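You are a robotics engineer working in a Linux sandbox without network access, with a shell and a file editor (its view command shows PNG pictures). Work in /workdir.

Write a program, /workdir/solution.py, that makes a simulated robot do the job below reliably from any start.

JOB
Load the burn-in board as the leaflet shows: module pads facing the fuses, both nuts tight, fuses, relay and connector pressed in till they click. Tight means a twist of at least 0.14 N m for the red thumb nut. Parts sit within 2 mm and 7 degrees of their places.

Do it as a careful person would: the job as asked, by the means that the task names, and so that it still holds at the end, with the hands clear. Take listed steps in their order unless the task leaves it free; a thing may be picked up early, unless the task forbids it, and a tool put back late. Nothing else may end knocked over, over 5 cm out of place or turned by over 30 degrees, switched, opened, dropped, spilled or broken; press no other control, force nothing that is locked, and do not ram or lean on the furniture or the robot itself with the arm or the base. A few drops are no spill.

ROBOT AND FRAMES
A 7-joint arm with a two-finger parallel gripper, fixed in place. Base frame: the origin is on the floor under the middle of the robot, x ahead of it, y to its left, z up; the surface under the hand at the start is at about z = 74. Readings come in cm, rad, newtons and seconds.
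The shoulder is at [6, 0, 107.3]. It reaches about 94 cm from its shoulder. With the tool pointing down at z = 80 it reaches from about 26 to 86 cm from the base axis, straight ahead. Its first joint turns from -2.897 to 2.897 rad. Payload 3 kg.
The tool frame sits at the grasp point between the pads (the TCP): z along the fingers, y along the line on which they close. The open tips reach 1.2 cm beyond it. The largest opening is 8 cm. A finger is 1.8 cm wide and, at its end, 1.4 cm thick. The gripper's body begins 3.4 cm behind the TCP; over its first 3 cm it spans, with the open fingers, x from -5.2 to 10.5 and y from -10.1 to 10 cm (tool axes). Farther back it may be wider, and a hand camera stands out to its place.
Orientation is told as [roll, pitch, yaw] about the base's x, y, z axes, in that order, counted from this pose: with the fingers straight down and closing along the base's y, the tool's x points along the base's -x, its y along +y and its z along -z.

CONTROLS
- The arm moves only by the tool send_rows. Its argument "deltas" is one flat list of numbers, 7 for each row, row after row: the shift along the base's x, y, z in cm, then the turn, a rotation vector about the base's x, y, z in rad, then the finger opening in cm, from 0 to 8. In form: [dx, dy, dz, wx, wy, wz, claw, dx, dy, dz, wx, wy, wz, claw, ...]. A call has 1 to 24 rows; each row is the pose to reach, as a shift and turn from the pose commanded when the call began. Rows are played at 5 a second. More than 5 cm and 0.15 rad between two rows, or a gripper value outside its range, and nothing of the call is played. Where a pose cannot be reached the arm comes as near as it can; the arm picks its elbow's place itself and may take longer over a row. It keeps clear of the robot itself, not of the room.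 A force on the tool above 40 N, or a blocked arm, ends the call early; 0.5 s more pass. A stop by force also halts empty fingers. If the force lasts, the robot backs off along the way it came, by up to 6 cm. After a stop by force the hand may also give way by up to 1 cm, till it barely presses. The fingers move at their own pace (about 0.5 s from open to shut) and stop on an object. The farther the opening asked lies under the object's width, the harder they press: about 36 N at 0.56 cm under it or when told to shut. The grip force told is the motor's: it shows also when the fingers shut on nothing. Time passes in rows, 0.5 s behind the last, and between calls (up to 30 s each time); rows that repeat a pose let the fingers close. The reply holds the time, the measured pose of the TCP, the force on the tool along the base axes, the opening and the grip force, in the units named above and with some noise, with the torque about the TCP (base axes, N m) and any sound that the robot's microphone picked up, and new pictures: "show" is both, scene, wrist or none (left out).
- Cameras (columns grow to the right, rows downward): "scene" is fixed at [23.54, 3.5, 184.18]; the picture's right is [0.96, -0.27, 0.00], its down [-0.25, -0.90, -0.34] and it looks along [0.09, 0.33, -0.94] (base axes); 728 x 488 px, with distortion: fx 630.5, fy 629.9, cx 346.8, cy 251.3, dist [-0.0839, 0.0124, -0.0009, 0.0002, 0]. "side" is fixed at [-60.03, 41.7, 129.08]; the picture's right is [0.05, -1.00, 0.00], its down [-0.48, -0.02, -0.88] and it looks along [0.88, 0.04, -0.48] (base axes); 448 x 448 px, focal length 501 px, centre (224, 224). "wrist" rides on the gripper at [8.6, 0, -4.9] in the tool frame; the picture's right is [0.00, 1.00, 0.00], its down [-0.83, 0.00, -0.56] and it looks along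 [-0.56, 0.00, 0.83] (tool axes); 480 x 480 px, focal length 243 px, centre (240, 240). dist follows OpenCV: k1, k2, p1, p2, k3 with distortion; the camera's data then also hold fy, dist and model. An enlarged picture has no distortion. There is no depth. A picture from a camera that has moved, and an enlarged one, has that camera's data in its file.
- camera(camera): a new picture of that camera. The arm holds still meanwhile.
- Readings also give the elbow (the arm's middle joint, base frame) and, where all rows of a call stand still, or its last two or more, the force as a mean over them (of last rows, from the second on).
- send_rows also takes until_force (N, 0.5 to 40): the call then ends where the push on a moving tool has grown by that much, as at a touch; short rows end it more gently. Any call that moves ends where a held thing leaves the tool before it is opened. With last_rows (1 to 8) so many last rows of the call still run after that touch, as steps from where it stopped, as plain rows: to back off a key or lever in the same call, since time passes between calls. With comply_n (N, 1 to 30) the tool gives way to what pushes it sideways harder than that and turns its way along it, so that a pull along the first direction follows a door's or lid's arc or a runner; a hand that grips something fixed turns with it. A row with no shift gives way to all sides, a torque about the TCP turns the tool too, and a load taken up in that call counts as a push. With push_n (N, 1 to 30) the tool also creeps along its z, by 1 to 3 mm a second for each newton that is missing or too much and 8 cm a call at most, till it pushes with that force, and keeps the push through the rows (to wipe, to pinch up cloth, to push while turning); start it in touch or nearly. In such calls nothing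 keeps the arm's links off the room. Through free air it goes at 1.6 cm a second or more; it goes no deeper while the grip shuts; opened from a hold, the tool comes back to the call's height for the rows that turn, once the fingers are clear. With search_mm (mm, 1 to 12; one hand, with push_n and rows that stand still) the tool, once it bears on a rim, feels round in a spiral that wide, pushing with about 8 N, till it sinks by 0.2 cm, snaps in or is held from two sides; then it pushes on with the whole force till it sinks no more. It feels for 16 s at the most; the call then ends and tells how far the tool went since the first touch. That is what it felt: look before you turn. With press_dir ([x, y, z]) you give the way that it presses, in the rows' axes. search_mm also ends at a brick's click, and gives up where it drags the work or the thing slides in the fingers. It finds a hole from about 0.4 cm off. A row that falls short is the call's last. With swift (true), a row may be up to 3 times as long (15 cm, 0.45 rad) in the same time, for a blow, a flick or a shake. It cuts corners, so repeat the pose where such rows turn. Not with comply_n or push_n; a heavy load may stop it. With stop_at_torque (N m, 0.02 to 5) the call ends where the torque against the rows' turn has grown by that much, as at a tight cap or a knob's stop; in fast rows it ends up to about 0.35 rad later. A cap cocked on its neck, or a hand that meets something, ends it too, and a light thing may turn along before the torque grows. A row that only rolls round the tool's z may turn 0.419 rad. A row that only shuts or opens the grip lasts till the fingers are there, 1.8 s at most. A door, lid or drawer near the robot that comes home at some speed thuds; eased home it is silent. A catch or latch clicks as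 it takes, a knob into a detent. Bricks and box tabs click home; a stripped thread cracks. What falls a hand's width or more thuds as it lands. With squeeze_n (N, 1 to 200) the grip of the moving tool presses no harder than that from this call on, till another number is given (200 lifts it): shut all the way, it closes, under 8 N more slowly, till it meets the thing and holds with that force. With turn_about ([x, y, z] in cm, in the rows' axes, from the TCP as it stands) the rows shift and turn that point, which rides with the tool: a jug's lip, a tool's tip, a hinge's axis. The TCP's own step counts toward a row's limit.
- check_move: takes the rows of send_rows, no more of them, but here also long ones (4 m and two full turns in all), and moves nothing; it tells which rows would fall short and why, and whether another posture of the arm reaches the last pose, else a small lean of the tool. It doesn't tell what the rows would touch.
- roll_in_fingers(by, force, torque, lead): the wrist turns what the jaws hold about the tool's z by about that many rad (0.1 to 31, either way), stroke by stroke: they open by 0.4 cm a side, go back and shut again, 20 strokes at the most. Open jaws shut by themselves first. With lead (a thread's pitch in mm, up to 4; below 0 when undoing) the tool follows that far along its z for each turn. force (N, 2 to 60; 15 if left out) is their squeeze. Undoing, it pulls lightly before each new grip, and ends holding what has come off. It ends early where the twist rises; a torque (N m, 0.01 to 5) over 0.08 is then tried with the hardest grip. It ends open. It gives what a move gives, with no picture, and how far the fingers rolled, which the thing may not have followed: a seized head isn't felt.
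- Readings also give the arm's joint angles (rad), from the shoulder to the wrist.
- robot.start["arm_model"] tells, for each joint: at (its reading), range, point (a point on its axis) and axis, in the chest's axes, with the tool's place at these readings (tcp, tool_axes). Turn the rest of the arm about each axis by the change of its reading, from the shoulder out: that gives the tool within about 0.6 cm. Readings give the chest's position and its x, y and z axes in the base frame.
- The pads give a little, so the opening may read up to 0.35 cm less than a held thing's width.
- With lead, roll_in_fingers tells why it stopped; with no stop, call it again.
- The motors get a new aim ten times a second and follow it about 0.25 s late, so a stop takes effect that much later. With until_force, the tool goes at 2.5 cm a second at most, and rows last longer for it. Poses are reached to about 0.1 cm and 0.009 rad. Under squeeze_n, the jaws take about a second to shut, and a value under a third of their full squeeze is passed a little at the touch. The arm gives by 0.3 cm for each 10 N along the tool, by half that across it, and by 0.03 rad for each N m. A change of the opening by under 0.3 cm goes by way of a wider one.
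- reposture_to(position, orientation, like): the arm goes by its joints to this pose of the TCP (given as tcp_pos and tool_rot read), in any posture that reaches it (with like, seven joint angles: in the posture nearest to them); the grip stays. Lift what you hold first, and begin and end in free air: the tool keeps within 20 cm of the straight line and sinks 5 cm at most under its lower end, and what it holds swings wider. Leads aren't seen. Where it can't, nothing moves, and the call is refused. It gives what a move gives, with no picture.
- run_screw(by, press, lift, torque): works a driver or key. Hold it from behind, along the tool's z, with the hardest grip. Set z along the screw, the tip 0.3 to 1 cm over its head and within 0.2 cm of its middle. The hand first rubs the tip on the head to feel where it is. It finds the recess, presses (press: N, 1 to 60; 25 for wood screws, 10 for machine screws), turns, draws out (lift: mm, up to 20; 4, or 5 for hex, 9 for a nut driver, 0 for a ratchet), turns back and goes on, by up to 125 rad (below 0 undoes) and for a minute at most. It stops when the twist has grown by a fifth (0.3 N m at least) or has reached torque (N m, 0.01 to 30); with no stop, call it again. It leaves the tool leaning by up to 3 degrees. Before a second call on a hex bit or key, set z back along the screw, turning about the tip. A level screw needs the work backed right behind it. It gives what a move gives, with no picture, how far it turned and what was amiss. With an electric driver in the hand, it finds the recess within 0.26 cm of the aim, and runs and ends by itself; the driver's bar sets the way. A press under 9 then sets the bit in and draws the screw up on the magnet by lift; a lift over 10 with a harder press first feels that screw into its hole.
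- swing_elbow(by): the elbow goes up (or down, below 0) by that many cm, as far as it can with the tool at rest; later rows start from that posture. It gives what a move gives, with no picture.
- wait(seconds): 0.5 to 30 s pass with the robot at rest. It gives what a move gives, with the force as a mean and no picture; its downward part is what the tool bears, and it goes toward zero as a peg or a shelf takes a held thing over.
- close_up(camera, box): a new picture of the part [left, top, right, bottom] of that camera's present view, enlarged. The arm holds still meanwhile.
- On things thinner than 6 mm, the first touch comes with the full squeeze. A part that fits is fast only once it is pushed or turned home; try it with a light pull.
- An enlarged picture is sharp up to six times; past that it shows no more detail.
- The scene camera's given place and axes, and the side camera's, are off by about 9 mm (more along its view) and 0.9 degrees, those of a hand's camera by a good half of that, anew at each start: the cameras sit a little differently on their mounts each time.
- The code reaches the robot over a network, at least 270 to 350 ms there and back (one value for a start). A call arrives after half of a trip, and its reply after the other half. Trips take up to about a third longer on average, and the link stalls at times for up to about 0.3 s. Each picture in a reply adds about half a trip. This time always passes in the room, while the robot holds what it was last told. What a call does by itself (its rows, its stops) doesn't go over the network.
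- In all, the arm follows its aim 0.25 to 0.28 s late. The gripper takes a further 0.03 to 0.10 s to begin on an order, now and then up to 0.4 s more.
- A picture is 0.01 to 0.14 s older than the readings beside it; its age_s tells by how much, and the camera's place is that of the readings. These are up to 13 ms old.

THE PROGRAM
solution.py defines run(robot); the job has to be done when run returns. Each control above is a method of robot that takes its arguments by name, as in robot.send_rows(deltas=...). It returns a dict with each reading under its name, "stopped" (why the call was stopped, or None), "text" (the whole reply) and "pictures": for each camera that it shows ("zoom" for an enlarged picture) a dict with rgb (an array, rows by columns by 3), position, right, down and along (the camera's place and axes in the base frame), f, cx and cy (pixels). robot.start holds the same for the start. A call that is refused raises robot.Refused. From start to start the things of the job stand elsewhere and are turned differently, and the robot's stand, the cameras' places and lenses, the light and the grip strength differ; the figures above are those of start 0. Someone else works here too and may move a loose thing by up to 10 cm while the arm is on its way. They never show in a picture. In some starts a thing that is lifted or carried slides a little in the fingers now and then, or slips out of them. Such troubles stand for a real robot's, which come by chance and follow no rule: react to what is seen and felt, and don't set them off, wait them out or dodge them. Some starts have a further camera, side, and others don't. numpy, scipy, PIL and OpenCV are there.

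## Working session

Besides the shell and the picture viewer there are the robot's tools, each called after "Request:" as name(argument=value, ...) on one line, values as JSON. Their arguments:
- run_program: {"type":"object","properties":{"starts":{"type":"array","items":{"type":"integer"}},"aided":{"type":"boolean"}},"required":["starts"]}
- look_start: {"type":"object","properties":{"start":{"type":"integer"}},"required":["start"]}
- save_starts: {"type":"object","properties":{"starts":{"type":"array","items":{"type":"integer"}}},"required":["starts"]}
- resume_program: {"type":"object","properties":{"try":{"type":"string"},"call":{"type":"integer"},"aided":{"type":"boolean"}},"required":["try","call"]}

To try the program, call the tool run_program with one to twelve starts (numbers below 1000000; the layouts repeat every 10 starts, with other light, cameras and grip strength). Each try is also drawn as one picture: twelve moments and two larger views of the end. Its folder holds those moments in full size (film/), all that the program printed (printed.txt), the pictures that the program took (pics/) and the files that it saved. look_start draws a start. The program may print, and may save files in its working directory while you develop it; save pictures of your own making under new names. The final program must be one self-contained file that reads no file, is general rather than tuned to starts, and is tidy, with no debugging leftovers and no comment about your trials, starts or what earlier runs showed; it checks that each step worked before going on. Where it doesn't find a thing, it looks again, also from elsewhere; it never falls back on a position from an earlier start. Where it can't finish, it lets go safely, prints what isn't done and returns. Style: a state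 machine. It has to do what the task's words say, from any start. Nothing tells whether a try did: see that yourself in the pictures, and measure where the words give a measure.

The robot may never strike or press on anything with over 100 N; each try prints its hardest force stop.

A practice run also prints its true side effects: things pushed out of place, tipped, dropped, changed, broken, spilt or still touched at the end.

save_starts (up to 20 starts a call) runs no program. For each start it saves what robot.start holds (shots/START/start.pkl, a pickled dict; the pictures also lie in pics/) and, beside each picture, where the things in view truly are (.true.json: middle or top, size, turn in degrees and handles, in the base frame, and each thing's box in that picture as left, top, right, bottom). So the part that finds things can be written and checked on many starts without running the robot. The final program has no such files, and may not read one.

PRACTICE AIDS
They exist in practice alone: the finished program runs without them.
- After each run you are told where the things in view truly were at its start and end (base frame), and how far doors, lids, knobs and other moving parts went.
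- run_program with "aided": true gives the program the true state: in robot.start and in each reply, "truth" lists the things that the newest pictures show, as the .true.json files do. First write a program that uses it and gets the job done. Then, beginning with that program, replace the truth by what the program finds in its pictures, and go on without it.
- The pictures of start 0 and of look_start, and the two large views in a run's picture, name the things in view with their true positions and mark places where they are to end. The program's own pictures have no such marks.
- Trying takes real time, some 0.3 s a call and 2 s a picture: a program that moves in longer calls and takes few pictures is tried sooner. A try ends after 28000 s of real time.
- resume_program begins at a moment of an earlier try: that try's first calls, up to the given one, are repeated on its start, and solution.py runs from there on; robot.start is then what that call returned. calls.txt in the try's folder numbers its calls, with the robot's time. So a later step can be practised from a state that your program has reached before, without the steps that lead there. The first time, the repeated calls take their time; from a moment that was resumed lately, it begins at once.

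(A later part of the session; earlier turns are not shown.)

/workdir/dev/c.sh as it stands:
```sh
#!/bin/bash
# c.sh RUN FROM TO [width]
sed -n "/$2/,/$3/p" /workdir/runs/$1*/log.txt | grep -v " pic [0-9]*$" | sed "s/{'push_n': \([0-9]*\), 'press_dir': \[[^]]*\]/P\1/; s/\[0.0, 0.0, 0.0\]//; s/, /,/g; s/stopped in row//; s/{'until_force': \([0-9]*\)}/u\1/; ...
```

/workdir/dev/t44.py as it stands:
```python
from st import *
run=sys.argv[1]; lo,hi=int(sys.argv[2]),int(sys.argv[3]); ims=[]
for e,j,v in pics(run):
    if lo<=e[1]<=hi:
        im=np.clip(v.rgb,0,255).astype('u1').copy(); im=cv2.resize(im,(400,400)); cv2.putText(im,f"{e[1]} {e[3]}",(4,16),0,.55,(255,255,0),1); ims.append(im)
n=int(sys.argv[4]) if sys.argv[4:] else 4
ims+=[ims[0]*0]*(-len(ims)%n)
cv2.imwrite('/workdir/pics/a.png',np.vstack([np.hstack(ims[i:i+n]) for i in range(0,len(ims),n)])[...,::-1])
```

```bash
cd /workdir; dev/c.sh 038_start53 "== inspect.*nut 1" "== inspect.*nut 2" 150 | head -120; cd dev;  python3 t44.py 038_start53 419 532 4
```

```text
== inspect @419 nut 1 w622
 420 t665 r13 [32.06,12.76,-0.99] yaw -1.3 -> [32.23,15.57,10.58] F [-0.2,-0.1,-0.4] w 8.0 
 422 t668 r4 [-5.76,-5.65,-5.0] -> [26.28,9.99,5.7] F [-0.4,0.2,-1.4] w 8.0 
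 part [26.41,9.91,-0.21] tilt 0.0 share 0.81 
 move carry cost 0.01 lean [0,0] area 0.58 tool [26.41,9.91,0.48] [-10.8,2.8,5.67]
== pick @423 nut 1 w627
 424 t670 r3 [0.05,-0.08,-1.6] yaw -0.3 -> [26.41,9.99,4.12] F [0.3,0.4,-0.5] w 2.91 
 425 t671 r2 [-0.0,-0.02,-1.53] -> [26.38,9.85,2.35] F [0.1,-0.9,0.5] w 2.91 
 426 t673 r4 [0.0,0.0,-1.57] u4 -> [26.39,9.84,0.99] F [-0.1,-0.4,-0.4] w 2.91 
 427 t674 r3 [0.0,0.0,-0.56] u3 -> [26.32,9.8,0.4] F [-0.1,0.5,-0.5] w 2.91 
 428 t676 r1 -> [26.33,9.79,0.41] F [-0.1,-0.2,0.1] w 2.07 
 429 t677 r3 [0.0,0.0,2.0] -> [26.26,9.85,2.28] F [-0.3,0.4,-1.0] w 2.07 
== carry @429 nut 1 w631
 430 t680 r13 [-37.15,-7.21,7.42] yaw 0.5 -> [-10.57,2.92,9.62] F [0.1,-0.3,-0.9] w 2.07 
 431 t682 r4 [0.0,0.0,-1.5] u5 -> [-10.74,2.58,8.33] F [-0.3,0.6,0.1] w 2.07 
 part [-10.75,2.73,7.71] tilt 0.6 share 0.97 [-0.02 -0.02 0.01] [0. 0.005 0. ] board 0.49 [0.01 0.01]
== follow_board @432 nut 1 w636
 433 t685 r8 [10.69,-8.32,28.18] yaw -0.5 -> [-0.24,-5.33,36.44] F [-0.7,0.4,1.4] w 2.08 
== carry @434 nut 1 w639
 435 t688 r8 [-10.62,8.29,-26.61] yaw 0.5 -> [-11.06,2.53,9.55] F [-0.9,-0.2,0.2] w 2.07 
 436 t690 r4 [0.0,0.0,-1.5] u5 -> [-10.85,2.54,8.31] F [0.1,-0.1,0.2] w 2.07 
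 part [-10.92,2.67,7.66] tilt 0.3 share 0.96 [-0.01 0. 0.01] [ 0. 0.001 -0. ] board 0.48 [0.07 0.15]
== follow_board @437 nut 1 w643
 438 t693 r8 [10.84,-8.18,28.19] yaw -0.5 -> [0.21,-5.78,36.68] F [-0.0,0.4,-0.1] w 2.06 
== carry @439 nut 1 w646
 440 t696 r8 [-10.79,8.36,-26.67] yaw 0.5 -> [-10.81,2.44,9.86] F [0.8,-0.2,-0.3] w 2.06 
 441 t698 r4 [0.0,0.0,-1.5] u5 -> [-10.75,2.54,8.34] F [0.8,0.1,0.3] w 2.06 
 part [-10.83,2.69,7.69] tilt 0.3 share 0.98 [-0.01 -0. 0. ] [ 0. -0. -0.] board 0.47 [0.07 0.23]
== follow_board @442 nut 1 w651
 443 t701 r8 [10.76,-8.15,28.09] yaw -0.5 -> [0.15,-5.52,36.41] F [0.1,0.0,0.6] w 2.06 
== carry @444 nut 1 w654
 445 t705 r8 [-10.8,8.14,-26.59] yaw 0.5 -> [-10.53,2.56,10.1] F [0.2,-0.2,-0.3] w 2.06 
 446 t706 r4 [0.0,0.0,-1.5] u5 -> [-10.69,2.64,8.47] F [0.3,-0.1,-0.8] w 2.06 
 part [-10.76,2.78,7.82] tilt 0.2 share 0.96 [-0. 0. 0.] [ 0. -0.001 -0. ] board 0.45 [0.05 0.18]
== follow_board @447 nut 1 w659
 448 t710 r8 [10.67,-8.18,28.02] yaw -0.5 -> [-0.05,-5.6,36.51] F [-0.2,-0.2,-0.1] w 2.06 
== carry @449 nut 1 w662
 450 t713 r8 [-10.7,8.17,-26.62] yaw 0.5 -> [-10.6,2.66,9.84] F [-0.3,1.0,0.2] w 2.06 
 451 t714 r4 [0.0,0.0,-1.5] u5 -> [-10.79,2.61,8.37] F [-0.4,-0.1,0.3] w 2.06 
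 part [-10.77,2.8,7.71] tilt 0.2 share 0.97 [-0. 0. 0.] [ 0. -0.001 -0. ] board 0.44 [0.05 0.14]
== follow_board @452 nut 1 w667
 453 t718 r8 [10.69,-8.21,28.1] yaw -0.5 -> [-0.42,-5.65,36.22] F [0.6,-1.0,-0.6] w 2.06 
== carry @454 nut 1 w670
 455 t721 r8 [-10.61,8.3,-26.53] yaw 0.5 -> [-10.69,2.75,9.79] F [-0.3,-0.1,-0.2] w 2.06 
 456 t722 r4 [0.0,0.0,-1.5] u5 -> [-10.7,2.61,8.33] F [0.4,0.5,-0.1] w 2.06 
 part [-10.77,2.76,7.66] tilt 0.2 share 0.96 [-0. -0. -0.] [ 0. -0.001 -0. ] board 0.43 [0.04 0.21]
== follow_board @457 nut 1 w675
 458 t726 r8 [10.71,-8.23,28.11] yaw -0.5 -> [0.31,-5.67,36.14] F [-0.6,1.1,1.2] w 2.06 
== carry @459 nut 1 w679
 460 t729 r8 [-10.82,8.2,-26.51] yaw 0.5 -> [-10.8,2.18,9.81] F [1.4,-0.0,0.1] w 2.06 
 461 t730 r4 [0.0,0.0,-1.5] u5 -> [-10.8,2.52,8.44] F [-0.5,-0.5,-0.5] w 2.06 
 part [-10.88,2.68,7.81] tilt 0.2 share 0.97 [-0. 0. 0.] [ 0. -0.001 -0. ] board 0.46 [0.04 0.18]
== follow_board @462 nut 1 w684
 463 t733 r8 [10.75,-8.06,28.1] yaw -0.5 -> [0.0,-5.49,36.35] F [-1.2,-0.1,-1.4] w 2.06 
== carry @464 nut 1 w688
 465 t736 r8 [-10.71,8.14,-26.57] yaw 0.5 -> [-10.44,2.56,10.18] F [0.5,-0.5,0.2] w 2.06 
 466 t738 r4 [0.0,0.0,-1.5] u5 -> [-10.64,2.8,8.6] F [-0.5,-0.1,0.6] w 2.06 
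 part [-10.63,2.82,7.96] tilt 0.2 share 0.95 [-0. 0. 0.] [ 0. -0. -0.] board 0.57 [-0.02 0.27]
== insert @467 nut 1 w695
 468 t740 r3 [-0.16,-0.03,-1.46] u5 -> err [-0.07,-0.03,1.39] F [0.2,-0.5,0.2] w 2.06 
 469 t742 r8 [0.0,0.0,-1.59] u5 -> err [-0.05,0.02,1.25] F [0.3,-0.1,0.2] w 2.06 3: TOUCH 
 470 t744 r5 P9} -> err [-0.11,0.13,1.26] F [1.2,-0.4,8.2] w 2.06 
 471 t750 r5 P9,'search_mm': 4} -> err [-0.02,-0.35,0.63] F [0.3,0.0,7.4] w 2.06 5: it sank and bears again,or is held from two sides {'the tool went 
== start_nut @471 nut 1 w719
 472 t751 r1 -> [-10.74,2.29,6.26] F [-0.2,0.2,-0.1] w 2.95 
 473 t752 r1 [-0.07,0.17,0.19] -> [-10.8,2.48,6.35] F [-0.6,0.5,-0.2] w 2.95 
 gap 0.598
 > nut 1: in place
== choose @474 nut 1 w725
== reach_nut @474 running nut 1 down w725
== run_down @474 running nut 1 down w725
 475 t756 r10 yaw 3.5 -> [-10.82,2.65,6.41] F [-0.1,0.2,0.3] w 2.95 Tz 0.02 q7 -3.016 Q [-1.2,0.7,0.9,2.1,-0.9,0.7,-3.0] 
 476 t761 r14 [0.01,0.11,-0.04] yaw -4.7 {'stop_at_torque': 0.12} -> [-10.83,2.81,6.27] F [0.1,1.3,-3.0] w 2.12 Tz -0.01 q7 1.143 
 477 t764 r13 yaw 4.5 -> [-10.82,2.81,6.62] F [0.1,-0.8,0.3] w 3.01 Tz -0.02 q7 -2.885 Q [-1.2,0.7,0.8,2.1,-0.8,0.7,-2.9] 
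 478 t768 r14 [0.01,-0.01,-0.24] yaw -4.7 {'stop_at_torque': 0.12} -> [-10.78,2.89,6.35] F [-1.0,-1.4,2.2] w 2.05 Tz 0.0 q7 1.283 
 479 t773 r13 yaw 4.7 -> [-10.75,2.87,6.11] F [0.8,-0.5,0.1] w 2.97 Tz -0.03 q7 -2.857 Q [-1.2,0.7,0.8,2.1,-0.8,0.7,-2.9] 
 480 t776 r14 [-0.04,-0.05,0.06] yaw -4.7 {'stop_at_torque': 0.12} -> [-10.83,2.86,6.2] F [-0.3,1.1,0.6] w 2.06 Tz -0.01 q7 1.297 
 481 t780 r13 yaw 4.7 -> [-10.96,2.83,6.28] F [-1.0,-0.1,-0.8] w 2.98 Tz 0.02 q7 -2.857 Q [-1.2,0.7,0.8,2.1,-0.8,0.7,-2.9] 
 482 t784 r14 [0.11,-0.02,-0.11] yaw -4.7 {'stop_at_torque': 0.12} -> [-10.76,2.87,6.07] F [-2.6,2.9,0.5] w 2.07 Tz -0.04 q7 1.307 
 483 t788 r13 yaw 4.7 -> [-10.77,2.82,6.15] F [-0.5,-0.5,-0.3] w 3.0 Tz -0.01 q7 -2.861 Q [-1.2,0.7,0.8,2.1,-0.8,0.7,-2.9] 
 484 t792 r14 [-0.02,-0.02,-0.07] yaw -4.7 {'stop_at_torque': 0.12} -> [-10.77,2.85,6.02] F [-2.9,5.7,0.7] w 2.06 Tz -0.01 q7 1.3 
 485 t796 r13 yaw 4.7 -> [-10.75,2.76,6.07] F [-0.1,0.6,-0.2] w 2.95 Tz -0.03 q7 -2.871 Q [-1.2,0.7,0.8,2.1,-0.8,0.7,-2.9] 
 486 t800 r14 [-0.04,0.03,-0.07] yaw -4.7 {'stop_at_torque': 0.12} -> [-10.74,2.84,5.94] F [-1.1,3.6,-0.1] w 2.05 Tz 0.04 q7 1.286 
 487 t804 r13 yaw 4.7 -> [-10.73,2.89,5.83] F [-0.6,-0.6,-0.6] w 2.96 Tz 0.05 q7 -2.864 Q [-1.2,0.7,0.8,2.1,-0.8,0.7,-2.9] 
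 488 t808 r14 [-0.05,-0.06,0.05] yaw -4.7 {'stop_at_torque': 0.12} -> [-10.8,2.81,5.93] F [0.9,0.6,-1.9] w 2.05 Tz -0.02 q7 1.306 
 489 t811 r13 yaw 4.7 -> [-10.89,2.86,6.15] F [-0.6,0.5,-0.1] w 2.95 Tz -0.01 q7 -2.864 Q [-1.2,0.7,0.8,2.1,-0.8,0.7,-2.9] 
 490 t815 r14 [0.06,-0.04,-0.23] yaw -4.7 {'stop_at_torque': 0.12} -> [-10.81,2.77,5.81] F [0.3,0.1,0.8] w 2.06 Tz -0.01 q7 1.307 
 491 t816 r4 yaw 0.9 -> [-10.83,2.55,5.78] F [-0.6,0.4,0.2] w 2.96 Tz 0.0 q7 0.532 
 gap -0.012
== leave_nut @492 running nut 1 down w851
 493 t818 r3 [0.0,0.0,3.5] -> [-10.76,2.55,9.29] F [-0.2,-0.2,-0.1] w 2.96 
== choose @493 running nut 1 down w852
== inspect @493 nut 2 w852
```

View /workdir/pics/a.png

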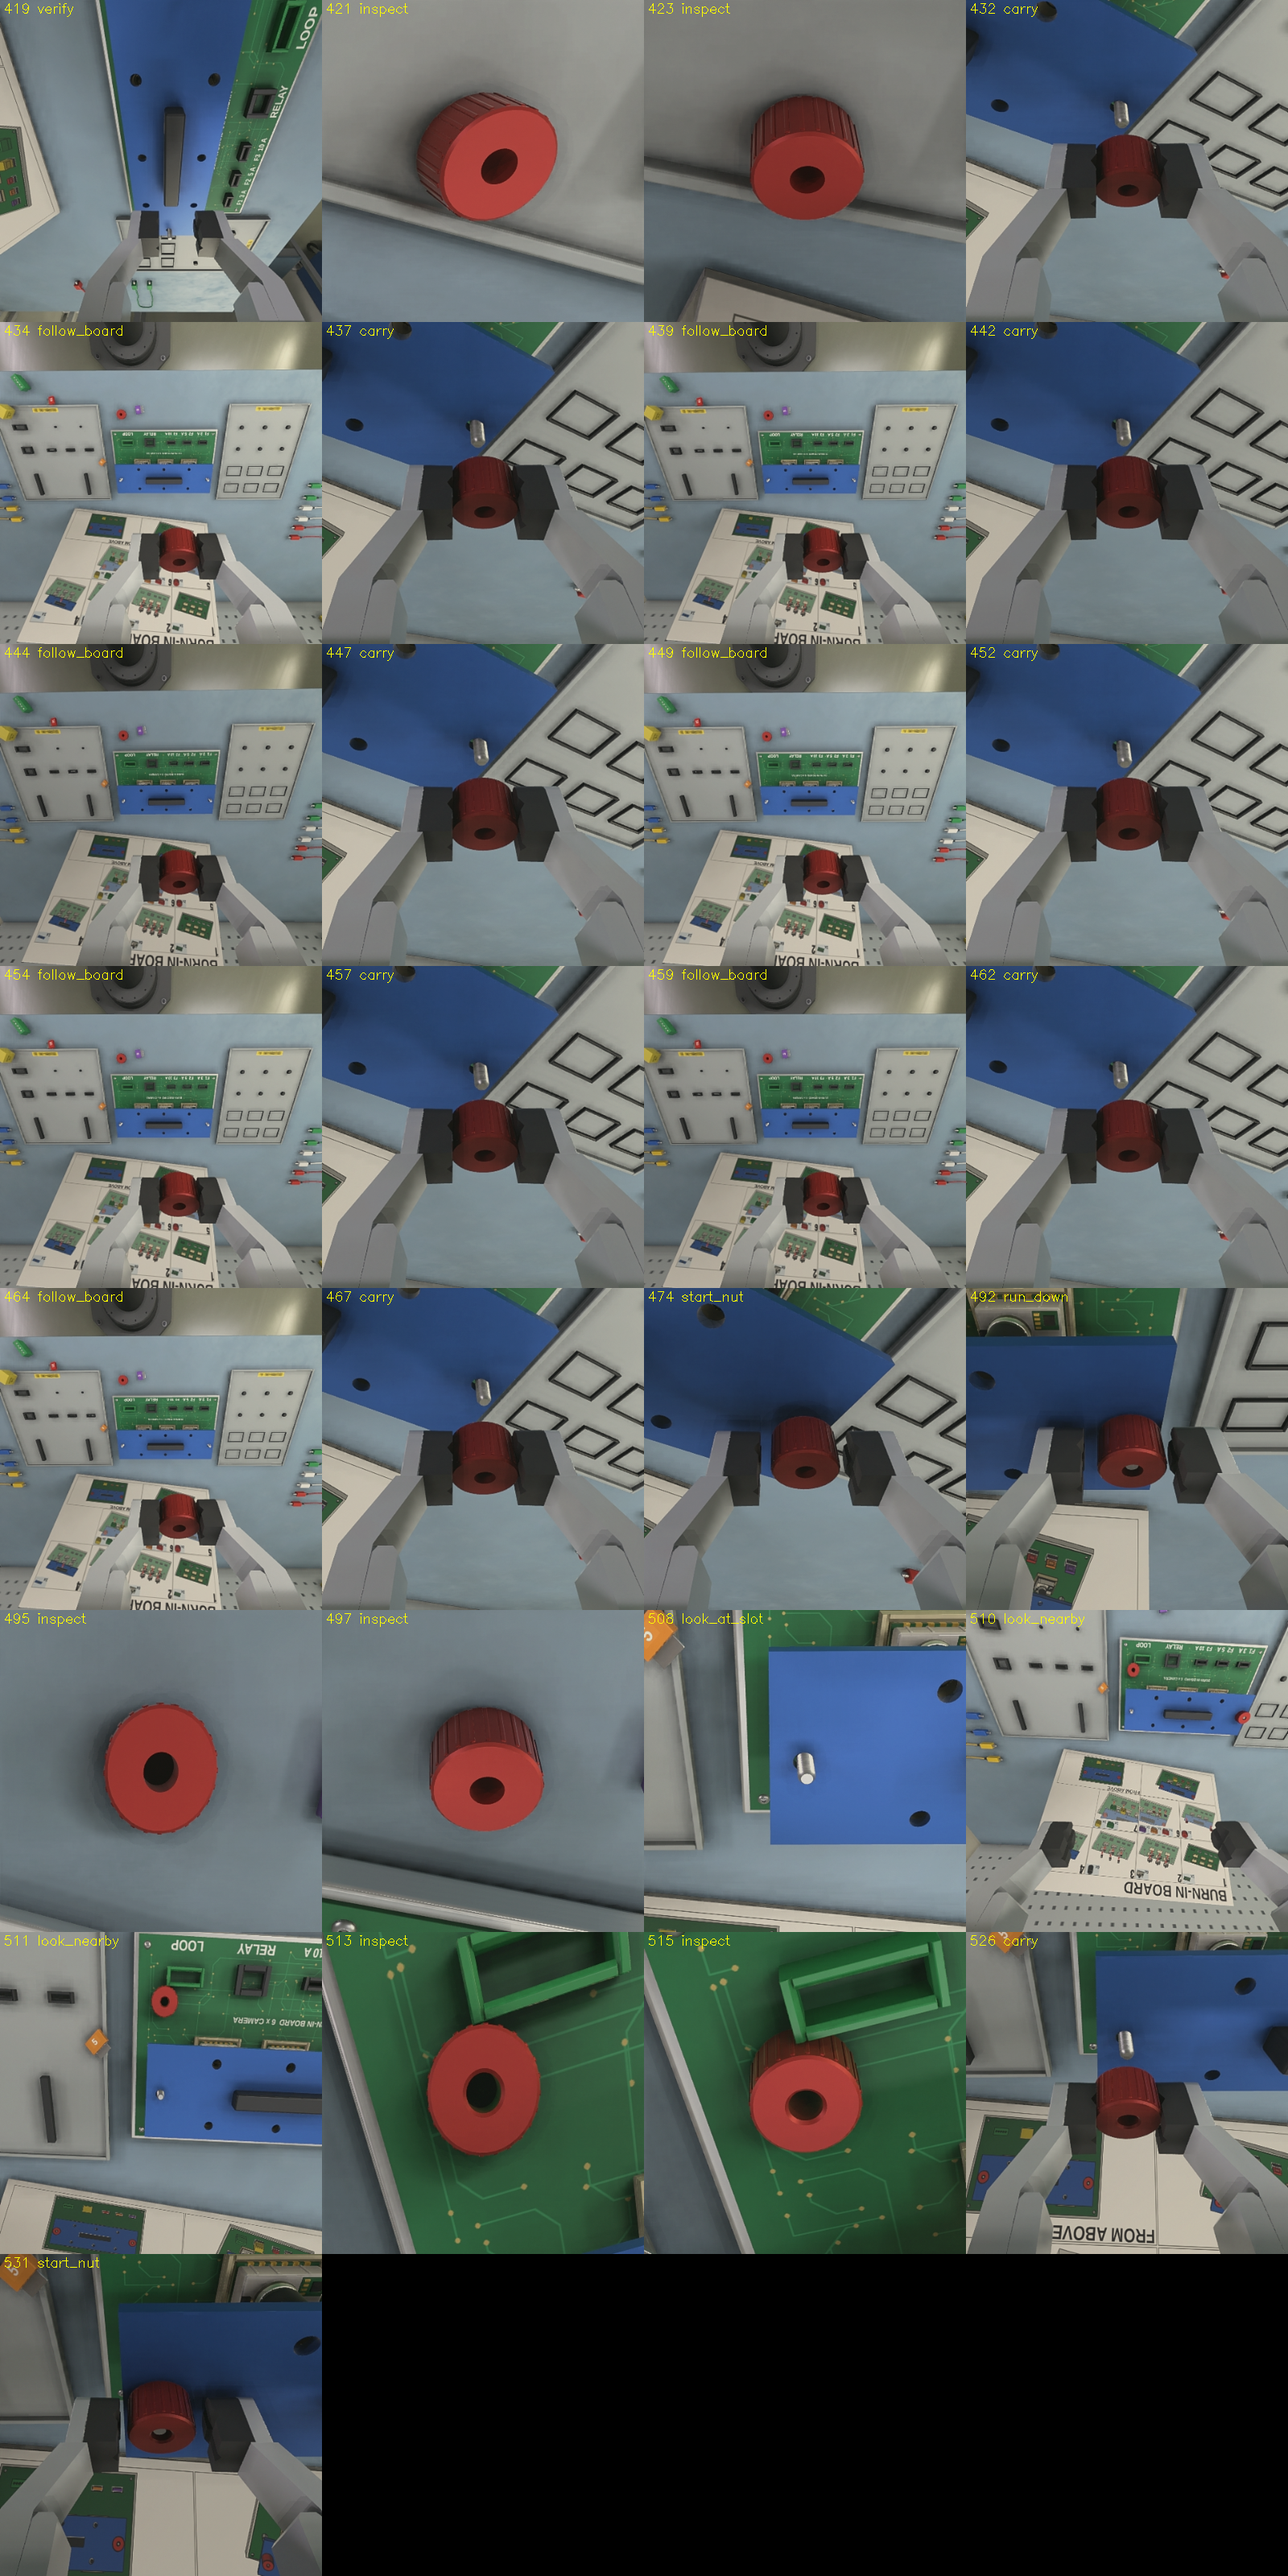

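```bash
cd /workdir; dev/c.sh 038_start50 "== inspect.*purple" "== finish" 170 | head -70; cd dev; n=$(grep -m1 "== inspect.*purple" ../runs/038_start50/log.txt | sed 's/.*@\([0-9]*\).*/\1/'); python3 t44.py 038_start50 $n $((n+22)) 4
```

```text
== inspect @490 purple fuse w1030
 491 t859 r9 [32.42,-0.29,0.9] yaw -0.6 -> [43.29,2.5,10.12] F [-0.7,-0.1,0.0] w 7.99 
 493 t861 r3 [-3.69,-5.96,-4.99] -> [39.66,-3.56,5.3] F [0.1,0.7,0.5] w 7.99 
 part [39.46,-3.41,-0.69] tilt 90.0 share 0.86 
 move lay_down cost 2.33 lean [0,0] area 0.52 tool [39.46,-3.41,0.34] [47.73,-14.32,-0.16]
== pick @494 purple fuse w1034
 495 t865 r8 [-0.11,0.07,-2.16] yaw -0.9 -> [39.41,-3.37,3.05] F [-0.9,-0.3,0.1] w 2.57 
 496 t866 r2 [0.01,-0.01,-1.5] -> [39.44,-3.46,1.47] F [0.6,1.3,0.8] w 2.57 
 497 t868 r2 [0.0,0.0,-0.83] u4 -> [39.46,-3.4,0.78] F [-0.0,-0.3,-0.4] w 2.57 
 498 t870 r3 [0.0,0.0,-0.49] u3 -> [39.36,-3.39,0.24] F [0.2,0.6,0.2] w 2.57 3: TOUCH 
 499 t875 r1 -> [39.36,-3.39,0.24] F [0.0,0.1,0.0] w 1.48 
 500 t877 r3 [0.0,0.0,2.0] -> [39.37,-3.42,2.18] F [0.8,-0.0,-0.6] w 1.48 
== lay_down @500 purple fuse w1044
 501 t880 r10 [8.28,-10.89,-0.0] yaw -0.7 -> [47.61,-14.29,2.39] F [-0.1,0.1,-0.3] w 1.48 
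 502 t882 r5 [0.03,0.01,-2.15] u3 -> [47.68,-14.21,0.11] F [0.4,-0.0,-0.4] w 1.48 
 503 t884 r16 [0.0,0.0,-1.5] u2 -> [47.69,-14.28,-0.24] F [-0.8,0.2,1.0] w 1.48 6: TOUCH 
 504 t885 r1 -> [47.7,-14.27,-0.24] F [-0.1,-0.1,0.0] w 2.56 
 505 t887 r5 [0.0,0.0,5.5] -> [47.7,-14.32,5.27] F [-0.1,-0.4,1.0] w 2.56 
 part [47.77,-14.33,-1.17] tilt 90.0 share 0.86 board 0.81 [0.2 0.08]
== choose @505 purple fuse w1052
== inspect @505 purple fuse w1052
 506 t889 swing_elbow {'by': 20} -> [47.71,-14.32,5.24] F [0.1,-0.4,0.7] w 2.56 Q [0.2,0.4,-0.2,2.4,0.2,0.4,1.2] {'out of reach,approached as far as the arm can': 'row 1'
 507 t892 r13 [3.62,6.02,4.44] yaw 1.6 -> [51.35,-8.23,9.69] F [-0.1,0.6,0.1] w 7.99 
 509 t894 r3 [-3.57,-6.05,-5.0] -> [47.51,-14.32,4.7] F [0.5,-0.4,-0.5] w 7.99 
 SETBACK the part is not where it was seen
 part [47.77,-14.33,-1.17] tilt 90.0 share 0.0 
 move swing_upright cost 0 lean [0,90] area 0.36 tool [47.28,-15.15,-0.14] [-9.8,-4.57,2.13]
 > purple fuse: the part is not where it was seen
== recover @510 purple fuse w1058
 511 t896 r1 {'squeeze_n': 200} -> [47.51,-14.31,4.69] F [0.0,-0.2,-0.2] w 7.99 
 512 t897 r1 -> [47.51,-14.31,4.69] F [-0.1,-0.4,-0.1] w 7.99 
 513 t900 r6 [0.0,0.0,4.0] u10 -> [47.63,-14.32,8.68] F [-0.4,0.1,1.3] w 7.99 
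== look_nearby @513 purple fuse w1061
 514 t902 r5 [0.08,-0.0,17.89] yaw -0.3 -> [47.73,-14.53,26.7] F [0.4,-0.5,-0.2] w 7.99 
== survey @516 purple fuse w1065
 517 t906 r13 [-47.76,8.83,9.81] yaw 0.8 -> [0.04,-5.5,36.35] F [0.4,-0.0,-0.1] w 7.99 
 520 t910 r7 [-21.48,5.17,-7.34] yaw 0.4 -> [-21.53,-0.22,29.0] F [0.5,0.1,0.7] w 7.99 Q [0.7,0.4,0.8,1.7,-0.2,1.4,0.4] 
 526 t914 swing_elbow {'by': 20} -> [-21.55,-0.29,29.09] F [-0.3,0.4,-0.4] w 7.99 Q [0.8,0.4,0.6,1.7,-0.1,1.4,0.3] {'out of reach,approached as far as the arm can': 'row 
 527 t918 r14 [56.05,-0.06,-0.02] -> [34.61,-0.14,29.04] F [-0.0,-0.7,1.0] w 7.99 
 missing ['purple fuse'] mount [-0.3139 -0.2834 -0.0729 -0.0017 0.0035 -0.0009] board [32.1 42.95 75.47] -44.79 bias [ 0.032 -0.016 -0.016]
 cpu 4.3
== choose @532 purple fuse w1088
== survey @532 purple fuse w1088
 533 t927 r9 [-34.53,-5.27,7.37] yaw -0.4 -> [-0.01,-5.59,36.47] F [0.4,0.5,-0.1] w 7.99 
 536 t931 r9 [-34.51,5.2,-7.38] yaw -0.4 -> [-34.38,-0.4,28.98] F [0.5,-0.1,0.1] w 7.99 
 542 t935 swing_elbow {'by': 20} -> [-34.4,-0.38,28.97] F [0.1,0.7,0.9] w 7.99 Q [1.1,0.5,0.5,1.5,-0.0,1.3,1.1] {'out of reach,approached as far as the arm can': 'row 1'}
 543 t939 r14 [55.9,0.03,0.1] -> [21.56,-0.38,29.15] F [0.3,0.7,-0.1] w 7.99 
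 missing ['purple fuse'] mount [-0.3139 -0.2834 -0.0729 -0.0017 0.0035 -0.0009] board [32.09 42.93 75.47] -44.91 bias [ 0.03 -0.016 -0.015]
== choose @548 purple fuse w1114
== survey @548 purple fuse w1114
 549 t947 r7 [-21.52,-5.2,7.34] yaw 0.4 -> [0.02,-5.46,36.46] F [-0.6,-1.0,0.5] w 7.99 
 552 t951 r8 [-27.98,5.62,1.63] -> [-28.01,0.15,37.97] F [0.6,1.1,-0.1] w 7.99 
 558 t958 r14 [56.0,-0.01,0.03] -> [27.73,-0.01,38.31] F [0.5,0.5,0.4] w 7.99 
 missing ['purple fuse'] mount [-0.3139 -0.2834 -0.0729 -0.0017 0.0035 -0.0009] board [32.1 42.91 75.47] -44.87 bias [ 0.031 -0.02 -0.015]
== choose @563 purple fuse w1137
== survey @563 purple fuse w1137
 564 t967 r8 [-27.92,-5.63,-1.71] -> [0.05,-5.58,36.31] F [0.4,1.4,-0.8] w 7.99 
 567 t970 r7 [-21.52,5.24,-7.33] yaw 0.4 -> [-21.55,-0.34,28.95] F [0.0,1.4,0.3] w 7.99 
 573 t977 r14 [56.01,-0.0,0.04] -> [34.49,-0.27,29.41] F [0.3,-0.6,0.2] w 7.99 
 missing ['purple fuse'] mount [-0.3139 -0.2834 -0.0729 -0.0017 0.0035 -0.0009] board [32.1 42.93 75.47] -44.77 bias [ 0.031 -0.022 -0.015]
== choose @578 purple fuse w1160
== survey @578 purple fuse w1160
 579 t986 r9 [-34.5,-5.23,7.26] yaw -0.4 -> [0.14,-5.44,36.28] F [-0.8,0.8,-0.3] w 7.99 
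 582 t991 r9 [-34.55,5.19,-7.32] yaw -0.4 -> [-34.45,-0.34,29.15] F [0.9,0.5,0.5] w 7.99 
 588 t995 swing_elbow {'by': 20} -> [-34.43,-0.32,29.17] F [0.6,-0.4,0.4] w 7.99 Q [1.1,0.5,0.5,1.5,-0.0,1.3,1.1] {'out of reach,approached as far as the arm can': 'row 1
 589 t999 r14 [55.93,-0.03,-0.1] -> [21.52,-0.5,29.08] F [1.0,-0.3,-0.1] w 7.99 
 missing ['purple fuse'] mount [-0.3139 -0.2834 -0.0729 -0.0017 0.0035 -0.0009] board [32.12 42.95 75.47] -44.82 bias [ 0.027 -0.022 -0.015]
== choose @594 purple fuse w1186
== survey @594 purple fuse w1186
 595 t1007 r7 [-21.51,-5.16,7.36] yaw 0.4 -> [-0.23,-5.64,36.33] F [0.4,-0.8,0.6] w 7.99 
```

View /workdir/pics/a.png

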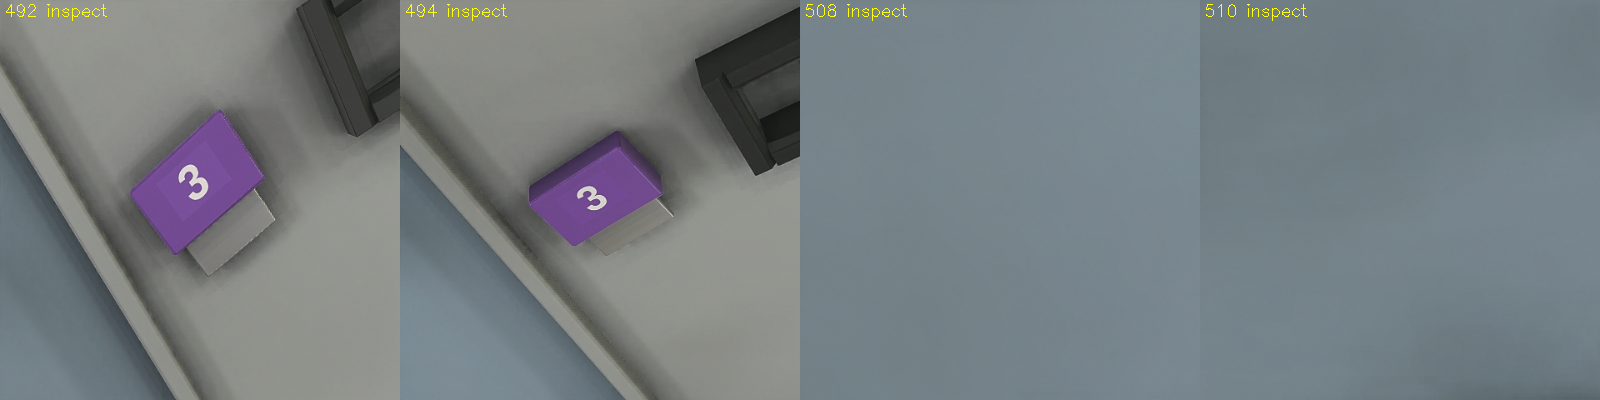

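```bash
cd /workdir; wc -l src/*
```

```text
   205 src/10_geometry.py
   236 src/20_models.py
   341 src/30_vision.py
   265 src/35_world.py
   219 src/40_arm.py
   196 src/45_plan.py
   608 src/50_job.py
  2070 total
```

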